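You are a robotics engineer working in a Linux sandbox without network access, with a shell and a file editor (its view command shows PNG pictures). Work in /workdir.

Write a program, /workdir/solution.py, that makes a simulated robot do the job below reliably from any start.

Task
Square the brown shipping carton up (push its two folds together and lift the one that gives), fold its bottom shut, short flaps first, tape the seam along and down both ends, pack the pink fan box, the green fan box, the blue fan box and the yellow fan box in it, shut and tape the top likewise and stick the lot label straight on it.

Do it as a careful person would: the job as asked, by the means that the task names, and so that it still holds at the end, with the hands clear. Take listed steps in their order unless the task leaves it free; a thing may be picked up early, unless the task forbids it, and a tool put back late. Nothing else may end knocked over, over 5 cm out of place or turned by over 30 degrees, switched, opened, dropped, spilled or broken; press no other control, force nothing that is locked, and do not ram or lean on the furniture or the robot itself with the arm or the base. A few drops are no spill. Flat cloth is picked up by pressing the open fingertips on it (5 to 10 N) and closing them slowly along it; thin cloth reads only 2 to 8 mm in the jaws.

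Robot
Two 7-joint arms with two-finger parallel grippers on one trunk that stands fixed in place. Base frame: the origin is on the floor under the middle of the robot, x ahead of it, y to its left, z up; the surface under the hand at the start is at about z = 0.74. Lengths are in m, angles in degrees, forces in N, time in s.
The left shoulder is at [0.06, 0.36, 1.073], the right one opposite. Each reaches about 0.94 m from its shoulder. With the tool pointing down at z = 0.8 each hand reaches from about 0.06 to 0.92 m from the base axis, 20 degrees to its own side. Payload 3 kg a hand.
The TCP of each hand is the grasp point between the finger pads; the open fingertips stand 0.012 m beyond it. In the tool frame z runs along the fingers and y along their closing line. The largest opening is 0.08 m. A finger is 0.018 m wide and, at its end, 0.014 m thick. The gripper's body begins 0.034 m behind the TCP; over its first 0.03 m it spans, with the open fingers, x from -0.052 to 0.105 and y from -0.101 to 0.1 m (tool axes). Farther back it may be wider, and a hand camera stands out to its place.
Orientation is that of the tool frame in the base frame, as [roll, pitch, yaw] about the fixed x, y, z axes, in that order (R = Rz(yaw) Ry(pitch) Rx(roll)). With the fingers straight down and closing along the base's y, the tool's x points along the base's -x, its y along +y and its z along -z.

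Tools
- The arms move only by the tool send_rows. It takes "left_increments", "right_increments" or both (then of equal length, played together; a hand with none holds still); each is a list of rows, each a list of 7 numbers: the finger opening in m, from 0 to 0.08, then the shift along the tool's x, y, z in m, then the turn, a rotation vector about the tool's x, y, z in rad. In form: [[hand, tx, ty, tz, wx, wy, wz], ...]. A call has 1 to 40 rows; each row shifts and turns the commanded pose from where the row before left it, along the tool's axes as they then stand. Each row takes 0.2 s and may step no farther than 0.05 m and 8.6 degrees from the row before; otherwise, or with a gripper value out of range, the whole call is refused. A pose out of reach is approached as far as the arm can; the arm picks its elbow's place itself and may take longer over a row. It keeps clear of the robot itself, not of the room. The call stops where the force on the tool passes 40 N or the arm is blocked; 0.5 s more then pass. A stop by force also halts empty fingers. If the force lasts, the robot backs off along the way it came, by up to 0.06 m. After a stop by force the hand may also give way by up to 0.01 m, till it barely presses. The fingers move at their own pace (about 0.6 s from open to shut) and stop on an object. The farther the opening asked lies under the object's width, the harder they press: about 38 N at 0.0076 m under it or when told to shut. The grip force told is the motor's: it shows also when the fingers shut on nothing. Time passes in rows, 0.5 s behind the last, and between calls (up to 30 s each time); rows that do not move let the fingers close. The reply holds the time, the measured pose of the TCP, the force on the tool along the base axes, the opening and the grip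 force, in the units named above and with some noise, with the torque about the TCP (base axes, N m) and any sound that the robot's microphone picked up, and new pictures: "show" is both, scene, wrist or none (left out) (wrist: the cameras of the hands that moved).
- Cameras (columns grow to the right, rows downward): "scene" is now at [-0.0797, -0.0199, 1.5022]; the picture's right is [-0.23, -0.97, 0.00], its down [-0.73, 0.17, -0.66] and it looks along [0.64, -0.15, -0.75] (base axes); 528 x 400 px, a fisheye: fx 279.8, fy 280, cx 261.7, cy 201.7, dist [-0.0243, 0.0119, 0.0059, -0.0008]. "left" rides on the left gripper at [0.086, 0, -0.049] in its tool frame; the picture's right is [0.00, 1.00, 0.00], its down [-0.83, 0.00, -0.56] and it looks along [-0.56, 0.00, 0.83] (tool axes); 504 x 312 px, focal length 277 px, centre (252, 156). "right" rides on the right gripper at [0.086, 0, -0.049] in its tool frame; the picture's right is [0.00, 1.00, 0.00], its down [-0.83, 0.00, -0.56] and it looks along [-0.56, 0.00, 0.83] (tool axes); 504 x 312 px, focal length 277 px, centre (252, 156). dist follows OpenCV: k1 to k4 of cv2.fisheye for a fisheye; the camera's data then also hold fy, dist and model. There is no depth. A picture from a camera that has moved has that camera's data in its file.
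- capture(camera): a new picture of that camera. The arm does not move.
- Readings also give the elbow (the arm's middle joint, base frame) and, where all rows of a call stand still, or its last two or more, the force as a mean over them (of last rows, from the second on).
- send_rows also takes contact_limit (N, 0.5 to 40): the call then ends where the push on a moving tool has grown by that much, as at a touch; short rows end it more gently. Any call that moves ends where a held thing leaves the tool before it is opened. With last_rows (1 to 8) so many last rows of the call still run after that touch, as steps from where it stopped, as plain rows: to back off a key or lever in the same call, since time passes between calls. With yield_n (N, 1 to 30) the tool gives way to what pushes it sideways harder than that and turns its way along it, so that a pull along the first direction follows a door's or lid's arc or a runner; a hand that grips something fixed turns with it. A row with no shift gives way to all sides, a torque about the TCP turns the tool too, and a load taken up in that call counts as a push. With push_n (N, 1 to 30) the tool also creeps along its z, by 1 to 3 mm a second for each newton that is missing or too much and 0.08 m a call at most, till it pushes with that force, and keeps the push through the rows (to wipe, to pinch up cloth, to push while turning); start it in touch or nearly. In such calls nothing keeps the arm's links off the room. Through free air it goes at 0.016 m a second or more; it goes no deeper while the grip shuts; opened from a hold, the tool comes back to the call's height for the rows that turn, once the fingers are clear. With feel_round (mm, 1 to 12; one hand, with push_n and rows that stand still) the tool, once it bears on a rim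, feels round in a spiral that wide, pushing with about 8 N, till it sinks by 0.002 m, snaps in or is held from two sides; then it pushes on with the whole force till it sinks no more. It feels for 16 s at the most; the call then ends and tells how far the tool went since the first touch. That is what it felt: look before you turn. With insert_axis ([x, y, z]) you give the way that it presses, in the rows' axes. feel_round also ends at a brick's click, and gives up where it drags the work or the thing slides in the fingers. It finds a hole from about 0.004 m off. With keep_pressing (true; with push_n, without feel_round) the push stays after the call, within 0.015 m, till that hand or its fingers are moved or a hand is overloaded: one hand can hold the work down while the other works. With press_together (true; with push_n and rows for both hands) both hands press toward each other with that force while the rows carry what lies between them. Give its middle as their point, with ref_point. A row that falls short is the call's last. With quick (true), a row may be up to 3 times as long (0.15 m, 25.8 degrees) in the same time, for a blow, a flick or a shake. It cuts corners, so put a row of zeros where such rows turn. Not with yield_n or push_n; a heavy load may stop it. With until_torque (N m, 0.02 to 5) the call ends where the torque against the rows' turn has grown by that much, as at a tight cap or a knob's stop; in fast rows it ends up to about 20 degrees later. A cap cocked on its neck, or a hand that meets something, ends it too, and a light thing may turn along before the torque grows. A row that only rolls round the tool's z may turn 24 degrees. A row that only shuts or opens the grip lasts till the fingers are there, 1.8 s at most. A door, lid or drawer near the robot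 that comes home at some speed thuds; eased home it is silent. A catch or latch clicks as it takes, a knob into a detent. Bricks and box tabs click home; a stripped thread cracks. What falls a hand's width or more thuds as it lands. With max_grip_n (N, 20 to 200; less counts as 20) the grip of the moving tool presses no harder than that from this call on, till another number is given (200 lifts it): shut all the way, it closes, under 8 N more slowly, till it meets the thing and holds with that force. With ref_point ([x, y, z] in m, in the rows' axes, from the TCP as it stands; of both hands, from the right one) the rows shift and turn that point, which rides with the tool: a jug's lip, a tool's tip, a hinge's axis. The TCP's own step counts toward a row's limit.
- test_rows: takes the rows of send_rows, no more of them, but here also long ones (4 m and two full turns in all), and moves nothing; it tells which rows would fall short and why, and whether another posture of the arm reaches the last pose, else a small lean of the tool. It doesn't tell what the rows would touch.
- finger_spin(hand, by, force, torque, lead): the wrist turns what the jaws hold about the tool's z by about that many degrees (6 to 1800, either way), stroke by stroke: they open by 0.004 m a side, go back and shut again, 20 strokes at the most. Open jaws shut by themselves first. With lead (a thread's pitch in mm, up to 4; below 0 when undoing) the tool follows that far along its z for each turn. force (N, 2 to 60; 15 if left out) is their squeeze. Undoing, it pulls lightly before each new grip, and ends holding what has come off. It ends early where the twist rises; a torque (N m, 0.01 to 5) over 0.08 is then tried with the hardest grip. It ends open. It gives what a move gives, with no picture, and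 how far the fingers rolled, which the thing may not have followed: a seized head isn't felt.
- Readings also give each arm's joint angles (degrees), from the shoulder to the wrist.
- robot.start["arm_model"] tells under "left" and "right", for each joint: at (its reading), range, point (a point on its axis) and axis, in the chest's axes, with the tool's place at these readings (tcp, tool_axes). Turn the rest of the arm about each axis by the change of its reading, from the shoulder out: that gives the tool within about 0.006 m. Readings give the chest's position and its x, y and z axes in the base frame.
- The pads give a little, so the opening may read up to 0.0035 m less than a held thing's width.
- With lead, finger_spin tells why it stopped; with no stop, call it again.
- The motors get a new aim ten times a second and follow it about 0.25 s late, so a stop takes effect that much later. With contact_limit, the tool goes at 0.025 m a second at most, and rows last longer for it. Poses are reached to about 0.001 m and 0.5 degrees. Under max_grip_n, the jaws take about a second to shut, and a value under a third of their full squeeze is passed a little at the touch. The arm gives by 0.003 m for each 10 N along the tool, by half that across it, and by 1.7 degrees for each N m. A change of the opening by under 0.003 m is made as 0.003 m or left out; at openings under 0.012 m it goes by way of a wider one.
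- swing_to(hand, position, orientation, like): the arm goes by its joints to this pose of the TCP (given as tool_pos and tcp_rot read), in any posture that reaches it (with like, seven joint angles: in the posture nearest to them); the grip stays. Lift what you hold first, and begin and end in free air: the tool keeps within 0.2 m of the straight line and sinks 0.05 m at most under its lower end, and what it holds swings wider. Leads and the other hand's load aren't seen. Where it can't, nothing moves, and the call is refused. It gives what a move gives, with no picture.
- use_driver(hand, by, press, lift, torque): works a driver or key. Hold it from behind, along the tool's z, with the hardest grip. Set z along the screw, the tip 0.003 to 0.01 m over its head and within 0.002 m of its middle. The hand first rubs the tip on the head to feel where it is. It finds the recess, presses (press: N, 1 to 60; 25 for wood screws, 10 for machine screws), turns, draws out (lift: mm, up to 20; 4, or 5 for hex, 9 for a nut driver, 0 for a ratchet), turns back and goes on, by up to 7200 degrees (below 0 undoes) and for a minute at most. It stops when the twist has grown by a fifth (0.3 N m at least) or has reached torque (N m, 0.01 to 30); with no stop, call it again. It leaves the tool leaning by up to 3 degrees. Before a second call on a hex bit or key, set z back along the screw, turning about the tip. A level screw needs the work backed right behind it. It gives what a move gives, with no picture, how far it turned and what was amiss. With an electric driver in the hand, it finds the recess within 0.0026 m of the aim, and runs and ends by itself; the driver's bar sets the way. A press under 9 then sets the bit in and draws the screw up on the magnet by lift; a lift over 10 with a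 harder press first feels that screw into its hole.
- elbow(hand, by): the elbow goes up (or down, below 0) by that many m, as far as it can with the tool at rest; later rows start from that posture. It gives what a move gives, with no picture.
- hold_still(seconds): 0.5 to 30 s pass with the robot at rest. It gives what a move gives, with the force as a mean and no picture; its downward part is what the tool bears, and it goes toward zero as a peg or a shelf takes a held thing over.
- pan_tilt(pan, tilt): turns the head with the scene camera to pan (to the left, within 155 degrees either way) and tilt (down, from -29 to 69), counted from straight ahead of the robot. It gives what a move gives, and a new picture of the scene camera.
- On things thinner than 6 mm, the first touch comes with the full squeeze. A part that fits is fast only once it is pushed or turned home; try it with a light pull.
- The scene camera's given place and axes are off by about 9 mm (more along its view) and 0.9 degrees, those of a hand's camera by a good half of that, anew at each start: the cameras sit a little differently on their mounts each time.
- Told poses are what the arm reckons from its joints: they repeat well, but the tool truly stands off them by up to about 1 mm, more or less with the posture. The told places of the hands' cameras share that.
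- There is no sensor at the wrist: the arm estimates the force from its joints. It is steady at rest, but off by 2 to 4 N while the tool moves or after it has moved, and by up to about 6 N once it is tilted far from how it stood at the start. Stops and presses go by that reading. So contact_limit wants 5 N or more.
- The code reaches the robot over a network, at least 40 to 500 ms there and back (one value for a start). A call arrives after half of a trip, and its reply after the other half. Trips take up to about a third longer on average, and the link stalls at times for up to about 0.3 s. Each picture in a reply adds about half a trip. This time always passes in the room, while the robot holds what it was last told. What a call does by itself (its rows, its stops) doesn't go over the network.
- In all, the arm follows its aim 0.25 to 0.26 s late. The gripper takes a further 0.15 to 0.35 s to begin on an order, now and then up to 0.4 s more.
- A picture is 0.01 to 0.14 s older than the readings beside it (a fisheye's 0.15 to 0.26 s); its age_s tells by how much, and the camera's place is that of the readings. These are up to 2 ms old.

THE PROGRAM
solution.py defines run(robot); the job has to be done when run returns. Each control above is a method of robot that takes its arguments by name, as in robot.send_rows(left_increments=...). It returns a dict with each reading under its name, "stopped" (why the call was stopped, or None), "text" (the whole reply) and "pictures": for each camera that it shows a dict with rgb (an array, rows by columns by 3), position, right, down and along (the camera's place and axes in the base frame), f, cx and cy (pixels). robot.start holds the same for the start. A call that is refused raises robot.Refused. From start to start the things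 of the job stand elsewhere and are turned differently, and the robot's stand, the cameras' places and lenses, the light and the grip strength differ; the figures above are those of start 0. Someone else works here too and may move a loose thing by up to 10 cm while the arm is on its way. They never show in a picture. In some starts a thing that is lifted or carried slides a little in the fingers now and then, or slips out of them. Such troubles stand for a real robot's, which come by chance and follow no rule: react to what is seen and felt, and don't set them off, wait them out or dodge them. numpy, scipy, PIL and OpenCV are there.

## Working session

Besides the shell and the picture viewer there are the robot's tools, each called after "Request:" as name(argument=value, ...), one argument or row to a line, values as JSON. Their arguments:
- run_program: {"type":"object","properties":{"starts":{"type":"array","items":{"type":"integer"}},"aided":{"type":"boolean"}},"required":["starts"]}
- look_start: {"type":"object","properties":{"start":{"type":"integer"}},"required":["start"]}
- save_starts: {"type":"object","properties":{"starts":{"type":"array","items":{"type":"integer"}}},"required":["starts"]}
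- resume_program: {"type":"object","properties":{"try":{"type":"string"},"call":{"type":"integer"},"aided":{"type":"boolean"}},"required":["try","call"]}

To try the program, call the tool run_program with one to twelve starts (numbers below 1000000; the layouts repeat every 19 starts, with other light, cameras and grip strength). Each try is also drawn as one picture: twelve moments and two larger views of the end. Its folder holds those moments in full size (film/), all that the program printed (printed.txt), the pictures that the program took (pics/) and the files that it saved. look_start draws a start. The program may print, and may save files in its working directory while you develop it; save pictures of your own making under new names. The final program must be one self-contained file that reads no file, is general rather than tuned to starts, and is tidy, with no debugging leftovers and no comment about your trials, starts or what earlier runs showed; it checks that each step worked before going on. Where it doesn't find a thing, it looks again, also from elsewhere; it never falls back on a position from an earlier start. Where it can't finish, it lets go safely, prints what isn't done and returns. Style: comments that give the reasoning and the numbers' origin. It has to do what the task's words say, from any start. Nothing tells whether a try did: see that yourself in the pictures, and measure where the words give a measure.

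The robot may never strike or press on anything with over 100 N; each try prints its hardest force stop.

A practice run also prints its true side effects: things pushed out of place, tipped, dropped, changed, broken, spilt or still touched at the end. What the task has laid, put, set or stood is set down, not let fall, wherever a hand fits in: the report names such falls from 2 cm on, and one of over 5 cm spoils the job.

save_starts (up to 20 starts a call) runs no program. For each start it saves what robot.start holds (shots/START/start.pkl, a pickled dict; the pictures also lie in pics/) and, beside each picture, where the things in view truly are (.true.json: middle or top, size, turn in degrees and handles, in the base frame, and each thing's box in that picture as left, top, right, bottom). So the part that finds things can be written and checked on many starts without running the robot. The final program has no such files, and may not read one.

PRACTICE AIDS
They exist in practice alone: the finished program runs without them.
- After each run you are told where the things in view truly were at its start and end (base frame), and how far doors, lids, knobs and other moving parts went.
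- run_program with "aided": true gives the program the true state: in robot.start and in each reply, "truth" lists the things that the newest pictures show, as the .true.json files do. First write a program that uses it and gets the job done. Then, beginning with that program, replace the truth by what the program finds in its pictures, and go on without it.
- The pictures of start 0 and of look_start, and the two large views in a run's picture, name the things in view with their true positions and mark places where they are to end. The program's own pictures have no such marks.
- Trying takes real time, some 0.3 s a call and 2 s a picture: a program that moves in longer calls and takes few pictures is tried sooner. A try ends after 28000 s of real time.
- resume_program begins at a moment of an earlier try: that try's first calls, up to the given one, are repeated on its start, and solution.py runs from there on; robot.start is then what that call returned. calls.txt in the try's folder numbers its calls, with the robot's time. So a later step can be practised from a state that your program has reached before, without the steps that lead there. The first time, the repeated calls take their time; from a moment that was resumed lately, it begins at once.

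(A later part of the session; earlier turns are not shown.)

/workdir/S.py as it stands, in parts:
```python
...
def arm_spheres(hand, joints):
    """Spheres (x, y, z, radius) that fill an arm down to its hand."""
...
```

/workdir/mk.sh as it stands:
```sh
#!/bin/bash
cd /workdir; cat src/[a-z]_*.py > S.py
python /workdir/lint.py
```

```bash
cd /workdir && cat dbg.py | head -120; cat ex.py dev.py st.sh
```

```text
# ---- development only
import sys, pickle, os, base64, traceback, time
np.set_printoptions(precision=4, suppress=True, linewidth=200)
_log = None
def LOG(*a):
    print(*a, file=_log, flush=True)
_n = [0]
def _wrap(cls, name):
    def deco(f):
        orig = getattr(cls, name); setattr(cls, name, lambda self, *a, **k: f(orig, self, *a, **k))
    return deco
def _truth(rig):
    t = rig.readings.get('truth') or []
    return {x['name']: x for x in (t['things'] if isinstance(t, dict) else t)}
_T = {}; _P = [0]
@_wrap(Rig, 'picture')
def _(orig, self, name):
    p = orig(self, name); R = self.readings
    tag = f"p{_n[0]:03d}_{name}"; _n[0] += 1
    pickle.dump(dict(name=name, data=p.data, joints={h: self.joints(h) for h in HANDS}, opening={h: self.opening(h) for h in HANDS},
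                     pose={h: tuple(self.pose(h)) for h in HANDS}, truth=R.get('truth'), clock=R['clock'],
                     cams={n: (c.cast, c.error.copy()) for n, c in self.cameras.items()}), open(tag + '.pkl', 'wb'))
    _P[0] = self.pose('right'); p.tag = tag; _T.update(_truth(self))
    return p
@_wrap(Rig, 'call')
def _(orig, self, control, **k):
    try: r = orig(self, control, **k)
    except Refused as e:
        LOG('  REFUSED', control, e); raise
    if control != 'capture':
        fr = [f for f in traceback.extract_stack() if f.name not in ('_', '<lambda>', '<genexpr>', 'move', 'go', 'swing', 'call', 'grip', 'wait')][-2:]
        hs = [h for h in HANDS if h + '_increments' in k or k.get('hand') == h or control == 'hold_still']
        LOG(f"  {r['clock']:.1f} {control[:5]} {fr[0].name}>{fr[1].name}:{fr[1].lineno}", *[f"{h[0].upper()} {np.round(r[h + '_tool_pos'], 3)} F{np.round(r[h + '_contact_force']).astype(int)} o{r[h + '_opening']:.3f} J{np.round(r[h + '_joint angles']).astype(int)}" for h in hs],
            str(r.get('heard', ''))[:90], ('G%.0f' % r[hs[0] + '_finger_force']) if hs and 'max_grip_n' in k else '', 'STOP ' + r['stopped'] if r['stopped'] else '', *[f'SHORT {key} {r[key]}' for key in r if 'out of reach' in key])
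        if control == 'swing_to':
            h = k['hand']; d = np.linalg.norm(r[h + '_elbow'] - arm_spheres(h, k['like'])[ELBOW, :3]); u = unlike(self.joints(h), np.array(k['like']))
            if d > 0.04 or u > 30: LOG('     ODD elbow', round(d, 2), 'unlike', round(u), 'like', np.round(k['like']).astype(int))
        if SNAP and any(w in fr[0].name + fr[1].name for w in SNAP):
            keep = dict(self.readings); c = self.robot.capture(camera='scene'); t = {x['name']: x for x in c.get('truth') or []}; self.readings = keep
            cv2.imwrite(f"s{r['clock']:06.1f}.png", c['pictures']['scene']['rgb'][:, :, ::-1]); T = t.get('brown shipping carton', {})
            LOG('     SNAP', T.get('centre'), T.get('yaw'), *[f"{''.join(w[0] for w in n[22:].split())}={x['now']:.0f}" for n, x in sorted(t.items()) if 'now' in x and n.split()[-1] == 'flap' and n.split()[3] in ('front', 'back') and x['now'] > 10 and abs(x['now'] - 90) > 0.7])
    return r
SNAP = ()
_fit = fit
def fit(things, pictures, *a, **k):
    _fit(things, pictures, *a, **k)
    for t in things:
        name = {'card': 'brown shipping carton', 'gun': 'red tape gun', 'white': 'lot label'}.get(t.colour, t.colour + ' fan box'); T = _T.get(name, {})
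        extra = ' '.join(f"{''.join(w[0] for w in n[22:].split())}={x['now']}" for n, x in sorted(_T.items()) if 'now' in x and t.colour == 'card')
        if t.colour == 'gun' and len(t.values) == 3 and t.spread[0] > 1 and T:
            P = _P[0]; c, h = (np.array(T['centre']) - P.position) @ P.R, (np.array(T['handles'][0]) - P.position) @ P.R
            a = math.degrees(math.atan2((c - h)[2], -(c - h)[0])); m = -(rot(Y, -a) @ down(0) @ c)
            extra = f'TRUEHOLD {a:.1f} {m[0]:.4f} {m[2]:.4f}'
        LOG('FIT', t.colour, [getattr(p, 'tag', '')[:6] for p in pictures][:3], t.values.round(4), f'm{t.match:.2f} n{t.evidence}', '| true', T.get('centre'), T.get('yaw'), T.get('tilt'), extra)
@_wrap(Job, 'let_go')
def _(orig, self):
    LOG('LETGO', traceback.format_exc().strip().splitlines()[-1][-200:], [f'{f.name}:{f.lineno}' for f in traceback.extract_tb(sys.exc_info()[2])][1:4]); orig(self)
def run(robot):
    global _log
    _log = open('log.txt', 'w')
    job = Job(robot); steps = job.steps(); first = 0
    if RESUME:
        first, state, cams, aims = pickle.loads(base64.b64decode(RESUME))
        job.__dict__.update(state); job.gun_home = job.gun if job.gun_home is None else job.gun_home; job.stance = job.stance and Stance(*job.stance)
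        for n, (cast, error) in cams.items(): job.rig.cameras[n].cast, job.rig.cameras[n].error = cast, error
        for h in HANDS: job.rig.aim[h] = job.rig.aim[h].opened(aims[h])
    for i, (name, step) in enumerate(steps):
        if i < first: continue
        pickle.dump((job.rig.readings['clock'], (i, {k: tuple(v) if isinstance(v, Stance) else v for k, v in job.__dict__.items() if k not in ("rig", "pictures", "put_back")}, {n: (c.cast, c.error) for n, c in job.rig.cameras.items()}, {h: job.rig.aim[h].opening for h in HANDS})), open(f'state{i}.pkl', 'wb'))
        if i >= UNTIL: break
        LOG('STEP', i, name, job.rig.readings['clock'], 'cpu', round(time.process_time()), 'carton', job.carton, 'work', job.work)
        try: job.attempt(step) if hasattr(job, 'attempt') else step()
        except Trouble as e:
            LOG('TROUBLE', e); print('TROUBLE in', i, name, ':', e)
            return
    print('all steps done', job.rig.readings['clock'])
def TRUE_ROLLER(job, spot, tag=''):
    rig = job.rig; keep = dict(rig.readings); c = rig.robot.capture(camera='scene'); t = {x['name']: x for x in c.get('truth') or []}
    cv2.imwrite(f"s{keep['clock']:06.1f}.png", c['pictures']['scene']['rgb'][:, :, ::-1])
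    if 'red tape gun' not in t: t.update({x['name']: x for x in rig.robot.capture(camera='right').get('truth') or []})
    if 'red tape gun' not in t: return LOG('   gun not seen')
    g = t['red tape gun']; m, e, f = axes(spot, LEVELS[job.stance][2]); C, H = np.array(g['centre']), np.array(g['handles'][0])
    d = C - H; a = math.degrees(math.atan2(d[2], d @ e)) - 10.66; u, v = e * cosd(a) + Z * sind(a), -e * sind(a) + Z * cosd(a)
    side = (d @ f) / 0.093; r = C + 0.1415 * u - 0.0505 * v + f * side * 0.1415 - m; T = t.get('brown shipping carton', {})
    LOG(f'     ROLLER {tag} along {r @ e:.4f} h {r[2]:.4f} across {r @ f:.4f} lean {a + 90:.1f} side {math.degrees(side):.0f}', T.get('centre'), T.get('yaw'), T.get('tilt'))
def TRUE_CARTON(job, tag=''):
    rig = job.rig; c = rig.robot.capture(camera='scene'); t = {x['name']: x for x in c.get('truth') or []}
    cv2.imwrite(f"s{rig.readings['clock']:06.1f}.png", c['pictures']['scene']['rgb'][:, :, ::-1])
    T = t.get('brown shipping carton')
    if not T: return LOG('   not seen')
    m, e, f = axes(job.carton); d = np.array(T['centre']) - m; off = d @ f
    LOG(f"     CARTON {tag} along {d @ e:.4f} across {off - np.sign(off) * 0.0868:.4f} z {d[2]} yaw {wrap(T['yaw'] - job.carton[2], 180):.1f} tilt {T['tilt']}",
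        *[f"{''.join(w[0] for w in n[22:].split())}={x['now']:.1f}" for n, x in sorted(t.items()) if 'now' in x and n.split()[-1] == 'flap' and n.split()[3] in ('front', 'back')])

def TRUE_SPOT(job):
    rig = job.rig; c = rig.robot.capture(camera='scene'); t = {x['name']: x for x in c.get('truth') or []}
    T = t['brown shipping carton']; yaw = job.carton[2] + wrap(T['yaw'] - job.carton[2], 180)
    s = np.array([*T['centre'][:2], yaw]); m, e, f = axes(s)
    sg = np.sign((np.array(T['centre'][:2]) - job.carton[:2]) @ f[:2])
    s[:2] -= f[:2] * sg * 0.0868
    return s
_ffg = find_fallen_gun
def find_fallen_gun(pictures, roll):
    T = _T.get('red tape gun', {})
    try: g = _ffg(pictures, roll)
    except Trouble: LOG('FALLEN not found', roll, T.get('centre')); raise
    LOG('FALLEN', [p.tag for p in pictures][:1], g.position.round(3), 'handle', g.carrying(np.array([-0.0915, -0.0172, 0])).round(3), 'z', g.R[:, 2].round(2), '| true', T.get('centre'), T.get('handles'), T.get('yaw'), T.get('tilt'))
    return g
_pd = plan_drawing
def plan_drawing(*a):
    p, s = _pd(*a); LOG('DRAW', p.position.round(3), p.R[:, 2].round(2), s.round(2)); return p, s
_pr = plan_righting
def plan_righting(*a):
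    w = _pr(*a); LOG('RIGHT', w[0].position.round(3), w[0].R[:, 2].round(2), w[0].R[:, 0].round(2)); return w
#!/usr/bin/env python
"""ex.py file [run_dir step]: solution.py = S + dbg + an experiment (defines exp(job))"""
import sys,subprocess
subprocess.run(['./dev.py','99',*sys.argv[2:]],cwd='/workdir')
s=open('/workdir/solution.py').read()
s=s.replace("    for i, (name, step) in enumerate(steps):\n        if i < first","    LOG('STEP 0'); return exp(job)\n    for i, (name, step) in enumerate(steps):\n        if i < first")
open('/workdir/solution.py','w').write(s+'\n'+open(sys.argv[1]).read())
#!/usr/bin/env python
"""dev.py [until] [run_dir step]: builds solution.py with the development wrapper"""
import sys,subprocess,pickle,base64,re
subprocess.run('./mk.sh',cwd='/workdir')
a=sys.argv[1:]; until=int(a[0]) if a else 99; res=None
if len(a)>1:
    clock,st=pickle.load(open(f'/workdir/runs/{a[1]}/state{a[2]}.pkl','rb')); res=base64.b64encode(pickle.dumps(st)).decode()
    L=[l.split() for l in open(f'/workdir/runs/{a[1]}/calls.txt') if l[0].isdigit()]
    print('call',min(L,key=lambda l:abs(float(l[1])-clock)),clock)
open('/workdir/solution.py','w').write(open('/workdir/S.py').read()+open('/workdir/dbg.py').read()+f'\nRESUME={res!r}\nUNTIL={until}\nSNAP={tuple(__import__("os").environ.get("SNAP","").split())!r}\n')
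#!/bin/bash
# st.sh run: one line a start, and the troubles
for r in runs/$1_*; do
  echo "== $r G$(grep -o ' G[0-9]* ' $r/log.txt | tr -d ' G' | sort -n | tail -1) steps: $(grep '^STEP' $r/log.txt | awk '{for(i=1;i<=NF;i++) if($i=="cpu"){printf "%s:%d ", $2, $(i-1)}}')"
  grep -h "LETGO\|TROUBLE\|ODD\|REFUSED\|thud\|crack\|left the tool" $r/log.txt | sed 's/ J\[[^]]*\]//g; s/<run_path>\.//; s/run_path>\.//; s/(the readings.*)//; s/send_ //; s/the commanded pose.*)//' | uniq -c | cut -c5-${2:-190}
done
```

```bash
cd /workdir && sed -n 1,268p src/f_plan.py
```

```text
# ---------------------------------------------------------------- planning where to work
# A `block` (spot, low corner, high corner) is something to keep clear of. A trial gives a score: 1 or more is at ease,
# 0 or less is impossible.

ROOM, MARGIN = 0.012, 8  # distance from things and from a joint's limit that count as at ease


def feeder_blocks(label):
    return [(label, (-0.028, -0.062, TABLE), (0.087, 0.062, LABEL_Z)), (label, (*-LABEL_HALF, 0.808), (*LABEL_HALF, LABEL_Z))]


def leaflet_blocks(leaflet):
    return [(leaflet, (0.026 * i, -0.21, TABLE), (0.2, 0.21, TABLE + 0.053 * (i + 1))) for i in range(5)]


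def gun_blocks(gun):
    return [(gun, (-0.153, -0.028, TABLE), (0, -0.004, 0.785)), (gun, (-0.02, -0.045, TABLE), (0.092, 0.066, 0.798)),
            (gun, (0.06, -0.064, TABLE), (0.156, 0.02, 0.798))]


def box_block(box):
    return box, (*-BOX_HALF[:2], TABLE), (*BOX_HALF[:2], TABLE + 2 * BOX_HALF[2])


def carton_block(spot, stance, top=None):
    if stance is None:
        return spot, (-FLAT_HALF_LENGTH, -FLAT_HALF_WIDTH, TABLE), (FLAT_HALF_LENGTH, FLAT_HALF_WIDTH, TABLE + 0.013)
    half_width = HALF_WALL + FLAP if stance.on_wall else HALF_WIDTH
    top = top or stance.height + (HALF_WIDTH if stance.on_wall else HALF_WALL + FLAP)
    return spot, (-HALF_LENGTH, -half_width, TABLE), (HALF_LENGTH, half_width, top)


def gap(spheres, blocks):
    least = 1.0
    for spot, low, high in blocks:
        local = (spheres[:, :3] - [spot[0], spot[1], 0]) @ rot(Z, spot[2])
        beyond = np.maximum(low - local, local - high)
        least = min(least, (np.linalg.norm(np.maximum(beyond, 0), axis=1) + np.minimum(beyond.max(1), 0) - spheres[:, 3]).min())
    return least


def rims(quads):
    """Points along the edges of quads, as spheres without size."""
    points = quads[:, :, None] + (np.roll(quads, -1, 1) - quads)[:, :, None] * np.arange(8)[:, None] / 8
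    return np.pad(points.reshape(-1, 3), ((0, 0), (0, 1)))


def filled(use):
    """The spheres that a use of space fills, and the ease of reaching it. A use is (hand, pose) or spheres."""
    if isinstance(use, np.ndarray):
        return use, 1
    hand, pose = use
    joints, margin = posture(hand, pose.position, pose.R)
    spheres = hand_spheres(pose.position, pose.R, 0.08 if pose.opening is None else pose.opening)
    return spheres if joints is None else np.concatenate([spheres, arm_spheres(hand, joints)]), margin / MARGIN


def trials(uses, blocks, room=ROOM):
    for use in uses:
        spheres, ease = filled(use)
        yield min(ease, gap(spheres, blocks) / room)


class NoRoom(Trouble):
    """No candidate passes its trials."""


def best_of(candidates, tried, what, least=0.0):
    """The first candidate that is at ease in all its trials, or else the one whose worst trial is best."""
    best, best_score = None, least
    for candidate in candidates:
        score = 1
        for trial in tried(candidate):
            score = min(score, trial)
            if score <= best_score:
                break
        else:
            best, best_score = candidate, score
            if score == 1:
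                break
    if best is None:
        raise NoRoom(f"there is no room for {what}")
    return best


def depth_on(table, point):
    """How far a point lies inside the table's front and left edges."""
    ahead, left, _ = (np.append(point[:2], 0) - axes(table)[0]) @ rot(Z, table[2])
    return min(ahead, -left)


def turn_uses(turn, start, goal, tilt):
    first, last = turn_grips(turn, start, goal)
    for hand, side in SIDE.items():
        for half in (0.118, 0.145):
            yield hand, at_end(side, last, goal[2], 0, half, tilt)
            yield hand, at_end(side, first, start[2], -90, half)
        yield hand, at_end(side, np.append(last[:2], CLEAR_Z), goal[2], 0, 0.19)
        yield hand, at_end(side, np.append(first[:2], CLEAR_Z), start[2], -90, 0.19)
    for stance, spot in ((turn.before, start), (turn.after, goal)):
        yield rims(made_up(stance, spot).quads())


def work_uses(work):
    """The outermost poses of all that is done at the work spot, but for the label."""
    for side in (-1, 1):
        yield "left", inside(work, 0.783, side * 0.027, roll=side * 13, opening=0.066)
        yield "left", inside(work, 0.88, side * 0.014, roll=side * 13, opening=0.066)
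    yield "left", inside(work, 1.0, 0)
    for turn, following in zip(TURNS[::-1], TURNS[-2::-1]):
        yield from turn_uses(turn, landing(following, work), landing(turn, work), turn.tilt)
    for hand, side in SIDE.items():
        yield hand, at_corner(side, work, 0.024, -0.008, 0.023, -43, 0.02)
        yield hand, at_corner(side, work, 0.024, 0.004, 0.045, -7, 0.064, True)
        yield hand, at_corner(side, work, -0.015, 0.05, 0.023, -25)
        yield hand, on_short_flap(side, work, -0.02, 0.17)
        for stance in LEVELS:
            yield hand, on_long_flap(side, work, stance, 0, off=0.02).moved(Z * 0.1)
            yield hand, on_long_flap(side, work, stance, 84, 0.047)
    yield from showing(work).items()
    for stance in LEVELS:
        for pose in (holding(work, stance, -0.075, 90), holding(work, stance, 0.06, 90), standing_by(work, stance)):
            yield "left", pose
        for pose in gun_approach(work, stance, NOMINAL_HOLD) + gun_turning(work, stance, NOMINAL_HOLD):
            yield "right", pose
        yield "right", rolling(work, stance, NOMINAL_HOLD, -0.114, ON_SEAM, -55)
        for turn in (0, 180):
            for pose in up_the_end(shifted(work, 0, 0, turn), stance, NOMINAL_HOLD, 30)[1::4]:
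                yield "right", pose


def nose_use(work):
    """The gun's nose and roll where the top strips begin."""
    middle, e, _ = axes(work, LEVELS[UPRIGHT][2] - CLIMB[0][0])
    return np.array([(*(middle + side * e * out + Z * up), radius) for side in (1, -1)
                     for out, up, radius in ((0.17, 0.02, 0.04), (0.22, 0.1, 0.056))])


def flat_rims(spot):
    return rims(place(FLAT_CARTON[[5, 17]], spot))


def squaring_uses(spot, work):
    yield flat_rims(spot)
    for (hand, side), key in itertools.product(SIDE.items(), ((RAISED, 0.002), (0, -0.008))):
        yield hand, raising(side, spot, *key)
    yield "right", leaning_over(spot, 135)
    tube = shifted(spot, lower_wall(RAISED))
    yield from turn_uses(TURNS[0], tube, work, TURNS[0].tilt)
    yield rims(made_up(TUBE, shifted(tube, 0.075), skew=-45).quads())


def spots_near(spot, table, depths, lefts, headings, per_degree):
    """Spots at some depths on the table, the nearest to a wished one first."""
    spots = [np.array([table[0] + depth - (y - table[1]) * math.tan(math.radians(table[2])), y, angle])
             for depth in depths for y in lefts for angle in headings]
    return sorted(spots, key=lambda other: np.linalg.norm((other - spot) * [1, 1, per_degree]))


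def plan_work(table, label, blocks):
    """Where the carton is folded, packed and taped. Turned a little to the right, both arms reach round it best."""
    def tried(work):
        yield (depth_on(table, work) - 0.089) / 0.02
        yield gap(nose_use(work), feeder_blocks(label)) / ROOM
        yield from trials(work_uses(work), blocks)

    spots = spots_near((0.52, -0.2, 70), table, np.arange(0.11, 0.22, 0.02), np.arange(-0.26, -0.03, 0.02), range(65, 91, 5), 0.005)
    return best_of(spots, tried, "the work")


def drag_uses(start, goal, top, offset=(0, 0)):
    return [use for share in (0, 1, 0.5) for use in dragging(start, goal, share, top, offset).items()]


def plan_press(start, goal, table, blocks):
    """The offset nearest to the flat carton's middle at which both hands reach it all the way."""
    def tried(offset):
        uses = drag_uses(start, goal, TABLE, offset)
        for _, pose in uses[:2]:
            yield ([FLAT_HALF_LENGTH, FLAT_HALF_WIDTH] - abs((pose.position - axes(start)[0]) @ rot(Z, start[2]))[:2]).min() / 0.035
        yield min(depth_on(table, pose.position) for _, pose in uses) / 0.03
        yield from trials(uses, blocks)

    offsets = itertools.product(np.arange(-5, 6) * 0.025, np.arange(-4, 5) * 0.025)
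    return best_of(sorted(offsets, key=np.linalg.norm), tried, "the hands on the flat carton")


def plan_drag(start, goal, table, blocks):
    """The spots through which the flat carton is dragged: straight, or by way of one where it has room to turn."""
    leeway = min(ROOM, gap(flat_rims(start), blocks) - 0.002)

    def tried(way):
        for a, b in zip(way, way[1:]):
            for share in np.linspace(0.1, 1, 10):
                yield (gap(flat_rims(a + (b - a) * share), blocks) - leeway) / 0.002 + 1
                yield min(depth_on(table, pose.position) for pose in dragging(a, b, share, TABLE).values()) / 0.03

    turning = [shifted((*start[:2], 0), x, y, start[2]) for x in np.arange(-0.16, 0.1, 0.02) for y in np.arange(-0.1, 0.11, 0.02)]
    turning.sort(key=lambda via: np.linalg.norm((via - start)[:2]) + np.linalg.norm((via - goal)[:2]))
    return best_of([[start, goal]] + [[start, via, goal] for via in turning], tried, "dragging the carton")


def plan_squaring(flat, work, table, blocks):
    """The spot nearest to the flat carton at which it can be squared up and then taken between the hands."""
    def tried(spot):
        yield (depth_on(table, spot) - 0.08) / 0.02
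        yield from trials(squaring_uses(spot, work), blocks)

    spots = spots_near(flat, table, np.arange(0.1, 0.26, 0.02), np.arange(-0.36, 0, 0.02), range(65, 101, 5), 0.002)
    return best_of([flat, *spots] if 65 <= flat[2] <= 100 else spots, tried, "squaring the carton")


def plan_labelling(carton, label, table, blocks):
    """The spot nearest to the shut carton at which it leaves the hand room to come at the label."""
    def tried(spot):
        yield (depth_on(table, spot) - 0.085) / 0.02
        yield gap(rims(made_up(UPRIGHT, spot, (90,) * 4).quads()), blocks) / ROOM
        if spot is not carton:
            yield from trials(drag_uses(carton, spot, LEVELS[UPRIGHT][2]), blocks)
        yield from trials([("left", peeling(label, pulled, 0.04)) for pulled in (-0.035, 0)], [carton_block(spot, UPRIGHT, 0.845)], 0.04)
        yield from trials([("left", laying(spot, 0.042, 0.18)), ("left", laying(spot, 0.032, 0.035)),
                           ("left", laying(spot, 0.09, 0.04)), ("right", dabbing(spot, -0.052, 0))], blocks)

    spots = spots_near(carton, table, np.arange(0.105, 0.24, 0.02), np.arange(-0.44, 0.2, 0.02), [carton[2]], 0)
    return best_of([carton, *spots], tried, "labelling the carton")


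def grip_trials(box, grip, blocks):
    pose = on_box(box, grip)
    yield from trials([("left", pose), ("left", pose.raised(0.92))], blocks + [box_block(box)], 0.008)
    yield gap(rims(place(FAN_BOX, box) + Z * 0.05), blocks) / 0.002  # it may lie under the label


def plan_grip(box, grips, blocks):
    return best_of(grips, lambda grip: grip_trials(box, grip, blocks), "the fingers at a fan box", least=0.45)


def plan_slide(box, table, blocks):
    """For a box that the fingers cannot get round: a fingertip's pose on it, and a shift that brings it into the open."""
    leeway = min(0.004, gap(rims(place(FAN_BOX, box)), blocks) - 0.002)

    def tried(shift):
        for share in (1, 0.25, 0.5, 0.75):
            yield (gap(rims(place(FAN_BOX, box + shift * share)), blocks) - leeway) / 0.002 + 1
        yield min(depth_on(table, corner) for corner in place(FAN_BOX[4], box + shift)) / 0.02
        yield max(min(grip_trials(box + shift, grip, blocks)) for grip in OTHER_GRIPS[:8])

    shift = best_of([heading(a) * way for way in (0.03, 0.05, 0.07, 0.1) for a in range(0, 360, 20)], tried, "sliding a fan box")
    poses = [tip_at(np.append(box[:2], 0.775), down(yaw, lean), 0.0) for lean in (0, 15) for yaw in range(0, 360, 30)]
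    return best_of(poses, lambda pose: trials([("left", pose), ("left", pose.moved(shift))], blocks, 0.008), "a finger on a fan box"), shift


def plan_box_place(box, grip, taken, table, blocks):
    """A place for a box that is clear of the spheres `taken` and where it can be picked up for packing."""
    def tried(spot):
        yield min(depth_on(table, corner) for corner in place(FAN_BOX[4], spot)) / 0.02
        yield gap(taken, [box_block(spot)]) / 0.03
        yield gap(rims(place(FAN_BOX, spot)), blocks) / 0.045
        yield from grip_trials(spot, grip, blocks)
        yield from grip_trials(spot, PACKING_GRIPS[grip[0] // 180], blocks)

    spots = [np.array([x, y, angle + grip[0]]) for x in np.arange(0.36, 0.82, 0.03) for y in np.arange(-0.1, 0.5, 0.03)
             for angle in (0, 90, -90, 180)]
    spots.sort(key=lambda spot: np.linalg.norm((spot - box)[:2]) + 0.0005 * abs(wrap(spot[2] - box[2])))
    return best_of(spots, tried, "a box")
```

```bash
cd /workdir && sed -n 140,300p src/e_poses.py; cat k35.py | head -40
```

```text
def on_long_flap(side, spot, stance, angle, radius=0.062, off=0.0):
    """Fingertips on a long flap that stands at an angle: the left hand has the near one, the right hand the far one.

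    Each hand keeps to its own side, for the arms to pass, and they lean apart as their fingertips come together.
    """
    middle, e, f = axes(spot, LEVELS[stance][1])
    inward = side * f
    normal = Z * sind(angle) - inward * cosd(angle)
    tip = middle + side * e * 0.025 - inward * HINGE_ACROSS + (inward * sind(angle) + Z * cosd(angle)) * radius
    R = rot(normal, 15 * cosd(angle)) @ frame(leaning(inward, min(25, 5 + angle / 3)), -inward)
    return tip_at(tip + normal * (0.002 + off), R, 0.06, -EDGE if angle < 65 else EDGE)


def holding(spot, stance, along, angle, off=0.0):
    """The left hand astride the seam, leaning out of the gun's way, a finger on each long flap as these stand at an angle.

    Fingers that had to slide on the flaps would jam them like an arch or drag the carton along. So the hand turns and
    shuts to keep each finger on one point of its flap, 0.074 from the hinge and 0.023 before or behind the hand's middle.
    """
    across = HINGE_ACROSS - 0.074 * sind(angle)
    middle, e, _ = axes(spot, LEVELS[stance][2] + 0.074 * cosd(angle) + off)
    away = -heading(spot[2] + bearing((across, 0.023)))
    return tip_at(middle + e * along, frame(leaning(away, 40), away), min(0.08, 2 * math.hypot(across, 0.023)), -EDGE)


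def standing_by(spot, stance):
    """Where the left hand waits while the gun passes. It leans in line with its arm, for an unmistakable posture."""
    middle, e, f = axes(spot, LEVELS[stance][2] + 0.06)
    point = middle + e * 0.02 - f * 0.18
    away = heading(bearing(point - SHOULDER["left"]))
    return tip_at(point, frame(leaning(away, 28), away), 0.08, -EDGE)


# The jaws hold the gun's handle; a `hold` is the gun's pitch in them and the TCP's x and z in the gun's frame.
NOMINAL_HOLD = (85, -0.1255, 0)  # the handle's tail then just swings past the palm
NOSE, ROLLER, ROLLER_RADIUS = np.array([0.1535, -0.017, -0.029]), np.array([0.1415, -0.0505, 0]), 0.012
# The tape sticks under 4 N, but the handle pries the jaws open at 0.032 N m per N of grip. Going up an end, the gun's
# weight helps, the more the farther it leans over the carton; going down, it would hinder. So each end gets a strip that
# starts low on it. CLIMB has the roller's depths, the leans at which the gun's side plate clears the edge, and shares of
# the angle by which the hand turns against the gun. That keeps growing, as pried jaws press only while they open.
CLIMB = (0.051, 11.5, 0.3), (0.051, 11.5, 0.55), (0.042, 14.3, 0.8), (0.035, 16.8, 0.9), (0.025, 20, 0.95), (0.008, 21, 1)
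STEEP = -70  # the gun's pitch at the corner
ON_SEAM = ROLLER_RADIUS - 0.004  # the flaps give by about this much


def gun_holding(hold):
    return Pose(np.array([hold[1], -0.017, hold[2]]), rot(Y, -hold[0]) @ down(0), 0.0)


def pivoting(spot, hold, pitch):
    """The hand on the handle while the gun, nose on the table, is pitched up and turns in the loose jaws.

    Part of the turn comes from leaning the hand, which saves reach; but the more the gun then leans, the more it droops.
    """
    def hand(pitch, share):
        lean, lever = max(0, pitch - 15) * share, gun_holding(hold).position - NOSE
        return Pose(place(rot(Y, pitch - lean) @ lever + NOSE + Z * GUN_Z, spot), down(spot[2], lean), 0.0)

    shares = np.arange(0.2, 0.55, 0.05)
    return hand(pitch, next((s for s in shares if posture("right", *hand(hold[0], s).moved(Z * 0.06)[:2])[1] >= 4), shares[-1]))


def rolling(spot, stance, hold, along, height, pitch, push=0):
    """The gun's roller at a place by the seam, pressing down with `push`. At a pitch of 0 its nose points along e."""
    middle, e, f = axes(spot, LEVELS[stance][2] + height)
    gun, hand = rot(f, pitch) @ np.column_stack([e, Z, f]), gun_holding(hold)
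    lever = gun @ (ROLLER - hand.position)
    # Measured give in m per N: the arm's and the card's, and the wrist's across the long lever of the gun.
    soft = np.cross(f, unit(lever))
    return Pose(middle + e * along - lever - push * (0.0007 * Z + 0.0029 * soft * soft[2]), gun @ hand.R, 0.0)


def righting(gun, pitch):
    """The hand's way from a fallen gun's handle, gripped at a pitch, till the gun stands on its nose, leaning to the shoulder."""
    def nose_height(R):
        return -NOSE[2] * abs(R[2, 2]) + ROLLER_RADIUS * math.hypot(*R[2, :2])

    start, way = Pose(gun.carrying(ROLLER), gun.R, 0.0), []
    leaning_back = rot(heading(bearing(SHOULDER["right"] - start.position) + 90), 15)
    upright = start._replace(R=leaning_back @ rot(Z, bearing(gun.R[:, 1]) - 90) @ rot(Y, 90))
    for share in np.linspace(0, 1, 16):
        R, hand = between(start, upright, share).R, gun_holding((pitch + (NOMINAL_HOLD[0] - pitch) * share, *NOMINAL_HOLD[1:]))
        position = start.position + Z * (nose_height(R) - nose_height(gun.R)) + R @ (hand.position - ROLLER)
        way.append(Pose(np.maximum(position, (0, -1, TABLE + 0.022)), R @ hand.R, 0.0))
    return way


def showing(work):
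    """The gun hangs low over the open table beyond the right end; the left camera looks along its plate, which then hides nothing."""
    nose = np.array([work[0] + 0.16, work[1] - 0.29, 35])
    return {"left": gaze(axes(shifted(nose, -0.055), 0.92)[0], nose[2] - 90, 0.38, 29),
            "right": pivoting(shifted(nose, *-NOSE[:2]), NOMINAL_HOLD, NOMINAL_HOLD[0]).moved(Z * 0.05)}


def gun_approach(spot, stance, hold):
    """From the right, over the raised flaps, to beside the left end.

    It passes nearer the robot, to stay in reach, and ends farther from it, to let the left hand in.
    """
    way = (-0.27, 0.06, -75, -0.07), (-0.15, 0.08, -55, 0.06), (0, 0.08, -55, 0), (0.17, 0.075, -60, 0), (0.19, 0.01, -72, -0.07)
    return [rolling(spot, stance, hold, *key).moved(-nearer * axes(spot)[2]) for *key, nearer in way]


def gun_turning(spot, stance, hold):
    """The gun hangs beyond the right end and turns half round, the way that the wrist's last joint allows."""
    return [rolling(shifted(spot, -0.2, 0, turn), stance, hold, 0, 0.06, -85) for turn in (0, 90, 180)]


def up_the_end(spot, stance, hold, grip):
    """The roller's way up the end at the spot's head, which gives by 0.003, and over the seam.

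    4 N take 3 degrees of the wrist's give, and a grip of 22 N has to be pried by 12 degrees more. At the top the push is
    eased and the roller lifted, since pried jaws would leave it behind the edge.
    """
    gun, most = partial(rolling, spot, stance, hold), np.interp(grip, (22, 36), (17, 9))
    path = []
    for depth, lean, share in (*CLIMB, (*CLIMB[-1][:2], 0)):
        pose = gun(HALF_LENGTH + ROLLER_RADIUS - 0.003, -depth, lean - 90)
        path.append(pose._replace(R=rot(axes(spot)[2], -most * share) @ pose.R))
    return [*path, gun(0.137, 0.012, STEEP), gun(0.128, 0.026, STEEP), gun(0.11, 0.026, STEEP)]


# A `grip` on a fan box: camera at its tail (0) or head (180), TCP beyond its middle, lean, TCP's height.
PACKING_GRIPS = [(flip, 0.018, 0, 0.771) for flip in (0, 180)]
OTHER_GRIPS = [(flip, offset, lean, z) for lean in (0, 12, -12, 24, -24) for z in (0.771, 0.776)
               for offset in (0.016, -0.016, 0.034, -0.034) for flip in (0, 180)]


def on_box(spot, grip):
    flip, offset, lean, z = grip
    return Pose(np.append(spot[:2], z) + heading(spot[2] + flip) * offset, down(spot[2] + flip, lean), 0.066)


def box_holding(values):
    """The hand in a box's frame: the TCP beyond its middle, the TCP's height, and how far the box has tilted."""
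    return on_box((0, 0, 0), (0, values[0], values[2], values[1]))


def with_label(tip, direction, slope, opening):
    """Fingers along a direction and sloping down, one above and one below the label; the camera is on their right."""
    return tip_at(tip, frame(leaning(direction, 90 - slope), np.cross(direction, Z)), opening)


def peeling(label, pulled, opening=0.0):
    """Pinches the label 0.015 in from its loose end and peels it at 50 degrees; `pulled` is below 0 on the way in."""
    middle, u, _ = axes(label, LABEL_Z + 0.006)
    way = u if pulled < 0 else u * (1 - cosd(50)) + Z * sind(50)
    return with_label(middle - u * (LABEL_HALF[0] - 0.015) + way * pulled, u, 36 + min(6, max(0, pulled * 400)), opening)


LABEL_ACROSS = 0.043  # the middle of the far top flap, where the leaflet shows the label


def laying(spot, along, height, opening=0.0):
    middle, e, f = axes(spot, LEVELS[UPRIGHT][2] + height)
    return with_label(middle + f * LABEL_ACROSS + e * along, -e, 55, opening)


def dabbing(spot, along, height):
    middle, e, f = axes(spot, LEVELS[UPRIGHT][2] + height)
    return tip_at(middle + f * LABEL_ACROSS + e * along, frame(leaning(e, 25), -e), 0.03, EDGE)
from k21 import *
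import os
def works():
    if os.path.exists('works.pkl'): return pickle.load(open('works.pkl','rb'))
    W={}
    for s in range(19):
        tb,c,g,l,lf,B=layout(s); W[s]=plan_work(tb,l,feeder_blocks(l)+leaflet_blocks(lf)+gun_blocks(g))
    pickle.dump(W,open('works.pkl','wb')); return W
def pair(pl,pr):
    A,B=filled(('left',pl))[0],filled(('right',pr))[0]
    return (np.linalg.norm(A[:,None,:3]-B[None,:,:3],axis=2)-A[:,3:4]-B[None,:,3]).min()
if __name__=='__main__':
  W=works(); print({s:tuple(w.round(2).tolist()) for s,w in W.items()})
  for a,b in ((0,0),(0.03,0.03),(0.04,0.04),(0.05,0),(0,0.05)):
    out=[]
    for s,w in W.items():
        e=heading(w[2]); g=[]
        P=lambda side,st,*k,**kw:on_long_flap(side,w,st,*k,**kw).moved(e*(a if side>0 else -b))
        g.append(min(pair(P(1,BOTTOM_UP,0,off=0.02).moved(Z*z),P(-1,BOTTOM_UP,0,off=0.02).moved(Z*z)) for z in (0,0.1)))
        g.append(min(pair(P(1,BOTTOM_UP,an),P(-1,BOTTOM_UP,an)) for an in (0,20,40,60)))
        g.append(min(pair(P(1,UPRIGHT,0,off=0.02).moved(Z*z),P(-1,UPRIGHT,90,0.05)) for z in (0,0.05,0.1)))
        g.append(min(pair(P(1,UPRIGHT,an),P(-1,UPRIGHT,90,0.05)) for an in (0,20,40,60)))
        out.append(g)
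    out=np.array(out); print(a,b,'min',out.min(0).round(3),'median',np.median(out,0).round(3),'s4',out[4].round(3),'s3',out[3].round(3))
```

```bash
cd /workdir && grep -n "REFUSED" -B3 -A1 runs/109_start42/log.txt | cut -c1-330 | head -30; echo; grep -n "REFUSED" -B2 -A1 runs/109_start41/log.txt | cut -c1-300 | head -16
```

```text
569-  1345.3 send_ stick_label>peel_label:2094 L [0.684 0.129 0.916] F[ 1 -2  0] o0.000 J[-120  -39  134  100 -144   -7  -92]   
570-  1347.4 send_ stick_label>peel_label:2095 L [0.654 0.129 0.976] F[ 2 -2  1] o0.000 J[-108  -34  121  105 -145  -12  -91]   
571-  1349.1 send_ rise>glide:1385 L [0.654 0.129 1.1  ] F[ 0 -2  0] o0.000 J[ -98  -36  102   96 -141  -30  -93]   
572:  REFUSED swing_to the robot refused a call (it found no way there; nothing moved)
573:  REFUSED swing_to the robot refused a call (it found no way there; nothing moved)
574:  REFUSED swing_to the robot refused a call (it found no way there; nothing moved)
575:  REFUSED swing_to the robot refused a call (it found no way there; nothing moved)
576:  REFUSED swing_to the robot refused a call (it found no way there; nothing moved)
577:  REFUSED swing_to the robot refused a call (it found no way there; nothing moved)
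578:  REFUSED swing_to the robot refused a call (it found no way there; nothing moved)
579:  REFUSED swing_to the robot refused a call (it found no way there; nothing moved)
580-LETGO <run_path>.Trouble: the left arm finds no way to [0.4  0.4  1.14] ['stick_label:2122', 'peel_label:2096', 'park:1405']
581:  REFUSED swing_to the robot refused a call (it found no way there; nothing moved)
582:  REFUSED swing_to the robot refused a call (it found no way there; nothing moved)
583:  REFUSED swing_to the robot refused a call (it found no way there; nothing moved)
584:  REFUSED swing_to the robot refused a call (it found no way there; nothing moved)
585:  REFUSED swing_to the robot refused a call (it found no way there; nothing moved)
586:  REFUSED swing_to the robot refused a call (it found no way there; nothing moved)
587:  REFUSED swing_to the robot refused a call (it found no way there; nothing moved)
588:  REFUSED swing_to the robot refused a call (it found no way there; nothing moved)
589:  REFUSED swing_to the robot refused a call (it found no way there; nothing moved)
590:  REFUSED swing_to the robot refused a call (it found no way there; nothing moved)
591:  REFUSED swing_to the robot refused a call (it found no way there; nothing moved)
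592:  REFUSED swing_to the robot refused a call (it found no way there; nothing moved)
593-  1356.9 swing measure>fly:1398 R [ 0.44  -0.386  1.145] F[-1 -1  1] o0.080 J[ -7 -33   0 140   8  72 -87]   
594:  REFUSED swing_to the robot refused a call (it found no way there; nothing moved)
595:  REFUSED swing_to the robot refused a call (it found no way there; nothing moved)
596:  REFUSED swing_to the robot refused a call (it found no way there; nothing moved)
597:  REFUSED swing_to the robot refused a call (it found no way there; nothing moved)
598-LETGO <run_path>.Trouble: the left arm finds no way to [ 0.52 -0.02  1.15] ['measure:1496', 'fly:1398', 'swing:1380']

241-  515.8 send_ tape>fly:1400 L [ 0.302 -0.147  1.004] F[-1 -2  0] o0.080 J[  76   -1  -12  141   -2   11 -178]   
242-  522.1 send_ tape>tape_from_left:1963 R [ 0.567 -0.071  1.207] F[ 2  2 -3] o0.022 J[-84 -51  72  96  67 105   3]   
243:  REFUSED swing_to the robot refused a call (it found no way there; nothing moved)
244:  REFUSED swing_to the robot refused a call (it found no way there; nothing moved)
245:  REFUSED swing_to the robot refused a call (it found no way there; nothing moved)
246:  REFUSED swing_to the robot refused a call (it found no way there; nothing moved)
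247:  REFUSED swing_to the robot refused a call (it found no way there; nothing moved)
248:  REFUSED swing_to the robot refused a call (it found no way there; nothing moved)
249:  REFUSED swing_to the robot refused a call (it found no way there; nothing moved)
250:  REFUSED swing_to the robot refused a call (it found no way there; nothing moved)
251-LETGO <run_path>.Trouble: the left arm finds no way to [ 0.33 -0.25  1.02] ['tape:1998', 'tape_from_left:1964', 'start_strip:1948']
--
262-  558.1 send_ rise>glide:1385 R [ 0.476 -0.62   1.101] F[ 0  1 -2] o0.050 J[-116  -44   69  124   41   79  -93]   
263-  559.4 send_ rise>glide:1385 L [ 0.303 -0.146  1.091] F[-1 -1  0] o0.080 J[  85  -10  -20  136   -7   25 -175]    SHORT left hand out of reach, approached as far as the arm can row 3 (row 3: the arm would meet the other arm; short by 0.009 m and 0.0 degrees)
264:  REFUSED swing_to the robot refused a call (it found no way there; nothing moved)
265:  REFUSED swing_to the robot refused a call (it found no way there; nothing moved)
```

```bash
cd /workdir && awk '/^STEP 13/,/^STEP 14/' runs/109_start55/log.txt | grep -v FIT | cut -c1-260 | head -40
```

```text
STEP 13 fold the long top flaps 1014.7 cpu 13 carton [ 0.5194 -0.1823 73.9308] work [ 0.526 -0.18  75.   ]
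  1018.2 swing fly_over_long_flaps>fly:1398 L [ 0.446 -0.007  1.1  ] F[-1 -2  1] o0.080 J[ 30  -9  10 128  17  52  16]   
  1021.2 swing fly_over_long_flaps>fly:1398 R [ 0.563 -0.347  1.1  ] F[-1  0  0] o0.080 J[  55   -2  -58  114   11   81 -177]   
  1022.5 send_ fly_over_long_flaps>fly:1400 L [ 0.446 -0.007  1.076] F[ 0 -2  1] o0.060 J[ 30  -8  11 130  17  48  14] R [ 0.562 -0.345  1.077] F[ 0 -1 -1] o0.060 J[  55   -1  -57  117   12   77 -179]   
  1026.3 send_ attempt>fold_long_top_flaps:1833 R [ 0.596 -0.23   0.918] F[-1  0 -1] o0.060 J[  54   25  -47  117   37   63 -187]   
  1030.1 send_ attempt>fold_long_top_flaps:1834 R [ 0.545 -0.215  0.859] F[-5 -1 13] o0.060 J[  56   32  -46  117   36   69 -176]   
  1031.8 send_ attempt>fold_long_top_flaps:1835 L [ 0.417 -0.108  1.023] F[ 0  0 -1] o0.060 J[ 35   5  17 124  13  39  26]    SHORT left hand out of reach, approached as far as the arm can row 6 (row 6: the arm would meet the other arm; short by 0.017 m and 0.
LETGO <run_path>.FellShort: a move ended early (left hand out of reach, approached as far as the arm can) ['fold_long_top_flaps:1835', 'move:535']
  1032.6 send_ attempt>let_go:1414 L [ 0.416 -0.107  1.028] F[-1 -2  0] o0.060 J[ 34   4  17 124  13  40  26]    SHORT left hand out of reach, approached as far as the arm can row 1 (row 1: the arm would meet the other arm; short by 0.005 m and 0.0 degrees)
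  1034.0 send_ attempt>let_go:1414 R [ 0.557 -0.219  0.891] F[1 1 0] o0.060 J[  56   30  -47  115   33   72 -174]   
  1035.0 send_ rise>glide:1385 L [ 0.417 -0.108  1.073] F[-1 -2  1] o0.060 J[ 34   1  17 121  13  46  27]    SHORT left hand out of reach, approached as far as the arm can row 2 (row 2: the arm would meet the other arm; short by 0.027 m and 0.0 degrees)
  REFUSED swing_to the robot refused a call (it found no way there; nothing moved)
  REFUSED swing_to the robot refused a call (it found no way there; nothing moved)
  REFUSED swing_to the robot refused a call (it found no way there; nothing moved)
  REFUSED swing_to the robot refused a call (it found no way there; nothing moved)
  REFUSED swing_to the robot refused a call (it found no way there; nothing moved)
  REFUSED swing_to the robot refused a call (it found no way there; nothing moved)
  REFUSED swing_to the robot refused a call (it found no way there; nothing moved)
  REFUSED swing_to the robot refused a call (it found no way there; nothing moved)
  1037.3 send_ rise>glide:1385 R [ 0.557 -0.218  1.096] F[-1  2 -2] o0.060 J[  62   12  -55  103   19   93 -161]   
  1040.7 swing park>fly:1398 R [ 0.36 -0.58  1.16] F[-1  0  0] o0.060 J[-32 -34  -4 138  -2  76 -74]   
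  1041.5 send_ park>fly:1400 R [ 0.36 -0.58  1.16] F[-1  0  0] o0.060 J[-32 -34  -4 138  -2  76 -74]   
  1042.3 send_ rise>glide:1385 L [ 0.416 -0.107  1.1  ] F[-1 -1  1] o0.060 J[ 34  -1  17 119  13  50  28]   
  1045.5 swing measure>fly:1398 L [ 0.572 -0.     1.145] F[-1 -1  1] o0.060 J[ 28  10   5  96   7  72 -75]   
  1047.8 swing measure>fly:1398 R [ 0.466 -0.365  1.146] F[ 0  2 -1] o0.060 J[ -4 -28   0 137   8  71 -81]   
  1049.8 send_ measure>fly:1400 L [ 0.571 -0.002  1.146] F[ 0 -2  1] o0.080 J[ 28  10   5  95   7  73 -75] R [ 0.468 -0.363  1.146] F[ 1  0 -1] o0.080 J[ -4 -29   0 137   8  70 -80]   
  1053.3 swing fly_over_long_flaps>fly:1398 L [ 0.446 -0.007  1.101] F[0 0 2] o0.080 J[ 31  -9  10 128  17  51  16]   
  1056.3 swing fly_over_long_flaps>fly:1398 R [ 0.563 -0.346  1.1  ] F[ 0 -1  0] o0.080 J[  57   -2  -59  114   11   80 -177]   
  1057.6 send_ fly_over_long_flaps>fly:1400 L [ 0.446 -0.006  1.075] F[ 0 -1  0] o0.060 J[ 31  -8  10 130  17  48  14] R [ 0.562 -0.345  1.077] F[ 0  0 -1] o0.060 J[  56    0  -59  116   13   78 -179]   
  1061.4 send_ attempt>fold_long_top_flaps:1833 R [ 0.594 -0.23   0.917] F[0 2 1] o0.060 J[  54   25  -47  117   37   64 -187]   
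  1065.2 send_ attempt>fold_long_top_flaps:1834 R [ 0.544 -0.214  0.859] F[-1  0 13] o0.060 J[  56   32  -46  117   36   69 -176]   
  1066.9 send_ attempt>fold_long_top_flaps:1835 L [ 0.416 -0.11   1.021] F[ 0 -2  0] o0.060 J[ 36   5  16 124  13  39  27]    SHORT left hand out of reach, approached as far as the arm can row 6 (row 6: the arm would meet the other arm; short by 0.014 m and 0.
LETGO <run_path>.FellShort: a move ended early (left hand out of reach, approached as far as the arm can) ['fold_long_top_flaps:1835', 'move:535']
  1067.7 send_ attempt>let_go:1414 L [ 0.415 -0.108  1.027] F[-1 -1  1] o0.060 J[ 36   4  16 124  13  40  26]    SHORT left hand out of reach, approached as far as the arm can row 1 (row 1: the arm would meet the other arm; short by 0.004 m and 0.0 degrees)
  1069.1 send_ attempt>let_go:1414 R [ 0.556 -0.218  0.891] F[-1 -2 -2] o0.060 J[  57   30  -48  115   34   73 -174]   
  1070.0 send_ rise>glide:1385 L [ 0.416 -0.108  1.074] F[ 0 -1  2] o0.060 J[ 35   1  16 121  13  46  27]    SHORT left hand out of reach, approached as far as the arm can row 2 (row 2: the arm would meet the other arm; short by 0.027 m and 0.0 degrees)
  REFUSED swing_to the robot refused a call (it found no way there; nothing moved)
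  REFUSED swing_to the robot refused a call (it found no way there; nothing moved)
  REFUSED swing_to the robot refused a call (it found no way there; nothing moved)
  REFUSED swing_to the robot refused a call (it found no way there; nothing moved)
```

```bash
cd /workdir && cat > k76.py <<'E'
from S import *
np.set_printoptions(precision=3, suppress=True, linewidth=200)
def near(L,R):
    A,B=arm_spheres('left',L),arm_spheres('right',R)
    D=np.linalg.norm(A[:,None,:3]-B[None,:,:3],axis=2)-A[:,3:4]-B[None,:,3]
    out=[]
    for k in np.argsort(D.ravel())[:4]:
        i,j=divmod(k,len(B)); out.append((int(i),int(j),round(float(D[i,j]),3)))
    return out,A[out[0][0]],B[out[0][1]]
if __name__=='__main__':
  print(near([35,5,17,124,13,39,26],[56,32,-46,117,36,69,-176]))
  print(near([34,1,17,121,13,46,27],[57,30,-48,115,34,73,-174]))
  print(near([76,-1,-12,141,-2,11,-178],[-84,-51,72,96,67,105,3]))
E
python3 k76.py; for r in runs/109_* runs/10[5-8]_*; do echo $r $(awk '/^STEP 13/,/^STEP 14/' $r/log.txt | grep "fold_long_top_flaps" | sed -n 3p | grep -o "J\[[^]]*\]") $(awk '/^STEP 13/,/^STEP 14/' $r/log.txt | grep "fold_long_top_flaps" | sed -n 2p | grep -o "J\[[^]]*\]") $(grep "^STEP 13" $r/log.txt | grep -o "work.*"); done 2>/dev/null | grep J; sed -n 236,262p runs/109_start41/log.txt | grep -v REFUSED | cut -c1-220
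```

```text
([(20, 17, -0.006), (21, 17, 0.003), (19, 17, 0.011), (20, 12, 0.025)], array([ 0.411, -0.07 ,  1.176,  0.05 ]), array([ 0.47 , -0.14 ,  1.188,  0.048]))
([(21, 17, -0.006), (20, 17, -0.001), (21, 12, 0.024), (20, 11, 0.026)], array([ 0.414, -0.079,  1.178,  0.05 ]), array([ 0.469, -0.143,  1.212,  0.048]))
([(18, 10, 0.019), (18, 11, 0.03), (18, 8, 0.032), (18, 9, 0.042)], array([ 0.25 , -0.035,  1.238,  0.05 ]), array([ 0.207, -0.077,  1.362,  0.068]))
runs/109_start38 J[ 28 20 24 123 6 27 24] J[ -9 24 20 120 6 59 -152] work [ 0.5298 -0.2 70. ]
runs/109_start39 J[ 42 12 14 134 15 22 26] J[ 13 18 3 128 14 57 -158] work [ 0.4714 -0.16 75. ]
runs/109_start41 J[ 50 15 10 129 11 22 38] J[ 40 18 -27 129 21 60 -171] work [ 0.468 -0.2 80. ]
runs/109_start42 J[ 47 16 11 128 10 22 37] J[ 43 21 -30 126 23 62 -172] work [ 0.48 -0.2 80. ]
runs/109_start49 J[ 43 16 15 129 10 23 32] J[ 14 17 -1 129 14 57 -162] work [ 0.476 -0.2 75. ]
runs/109_start52 J[ 49 20 5 121 13 26 31] J[ -28 32 41 116 -11 63 -148] work [ 0.528 -0.2 80. ]
runs/109_start55 J[ 35 5 17 124 13 39 26] J[ 56 32 -46 117 36 69 -176] work [ 0.526 -0.18 75. ]
runs/106_start28 J[ 45 20 11 121 9 26 34] J[ -39 35 52 119 -18 63 -143] work [ 0.5258 -0.2 80. ]
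  506.3 send_ measure_hold>fly:1400 L [ 0.5   -0.268  1.094] F[-1 -1  0] o0.080 J[ 59  30 -10  79  33  56 -65]   
  509.1 send_ tape>measure_hold:1884 L [ 0.507 -0.01   1.146] F[-1 -1  0] o0.080 J[ 54   1 -17 107   8  68 -66]   
FIT gun ['p056_l'] [84.331  -0.1297  0.0023] m0.49 n124 | true [0.442, -0.461, 0.945] 78.0 89 TRUEHOLD 84.3 -0.1299 0.0031
FIT card ['p057_s'] [ 0.4756 -0.1977 80.9272  3.2488 89.2191 47.5946 90.     47.7215] m0.81 n221 | true [0.389, -0.178, 0.876] -101.0 90 bbf=46.8 btf=0.1 bw=92.0 fbf=46.2 ftf=0.6 lbf=92.1 ltf=0.0 lw=88.0 rbf=90.9 rtf=-0.
  513.2 swing tape>fly:1398 L [ 0.302 -0.146  1.1  ] F[-1 -2  0] o0.080 J[  76  -10  -12  136   -4   27 -177]   
  515.8 send_ tape>fly:1400 L [ 0.302 -0.147  1.004] F[-1 -2  0] o0.080 J[  76   -1  -12  141   -2   11 -178]   
  522.1 send_ tape>tape_from_left:1963 R [ 0.567 -0.071  1.207] F[ 2  2 -3] o0.022 J[-84 -51  72  96  67 105   3]   
LETGO <run_path>.Trouble: the left arm finds no way to [ 0.33 -0.25  1.02] ['tape:1998', 'tape_from_left:1964', 'start_strip:1948']
  526.5 send_ attempt>let_go:1414 L [ 0.296 -0.134  1.041] F[-2 -2  0] o0.080 J[  88   -8  -24  142  -10   16 -173]   
  527.9 send_ rise>glide:1385 R [ 0.567 -0.071  1.301] F[ 1  0 -3] o0.022 J[-90 -44  72  80  64 112  10]   
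  531.2 send_ withdraw_gun>release_carton:1939 L [ 0.167 -0.11   1.03 ] F[-1 -2 -1] o0.080 J[  83  -17   -8  153  -26   17 -146]   
  533.6 send_ release_carton>glide:1385 L [ 0.301 -0.146  1.005] F[-2 -1  0] o0.080 J[  87   -1  -22  141    0   12 -180]   
  537.6 send_ withdraw_gun>glide:1385 R [ 0.668 -0.511  1.301] F[ 1  0 -4] o0.022 J[-137  -32   92   74   46   98  -64]   
  540.3 send_ withdraw_gun>return_gun:1895 R [ 0.667 -0.512  1.053] F[ 2 -1 -4] o0.022 J[-127  -42   96  108   58   70  -78]   
  542.9 send_ withdraw_gun>return_gun:1897 R [ 0.666 -0.512  1.02 ] F[-1 -1 -4] o0.022 J[-128  -43   99  110   60   67  -80]   
  544.9 send_ withdraw_gun>return_gun:1898 R [ 0.667 -0.512  1.019] F[-1 -1 -4] o0.022 J[-128  -43   99  110   60   67  -81]  G18 
  552.2 send_ withdraw_gun>return_gun:1899 R [ 0.475 -0.619  0.776] F[ 0 -1  7] o0.022 J[-145  -53  119  131   74   47 -109]   
  555.5 send_ withdraw_gun>return_gun:1900 R [ 0.476 -0.619  0.777] F[1 0 0] o0.050 J[-144  -53  119  131   74   47 -108]  G0 
  558.1 send_ rise>glide:1385 R [ 0.476 -0.62   1.101] F[ 0  1 -2] o0.050 J[-116  -44   69  124   41   79  -93]   
```

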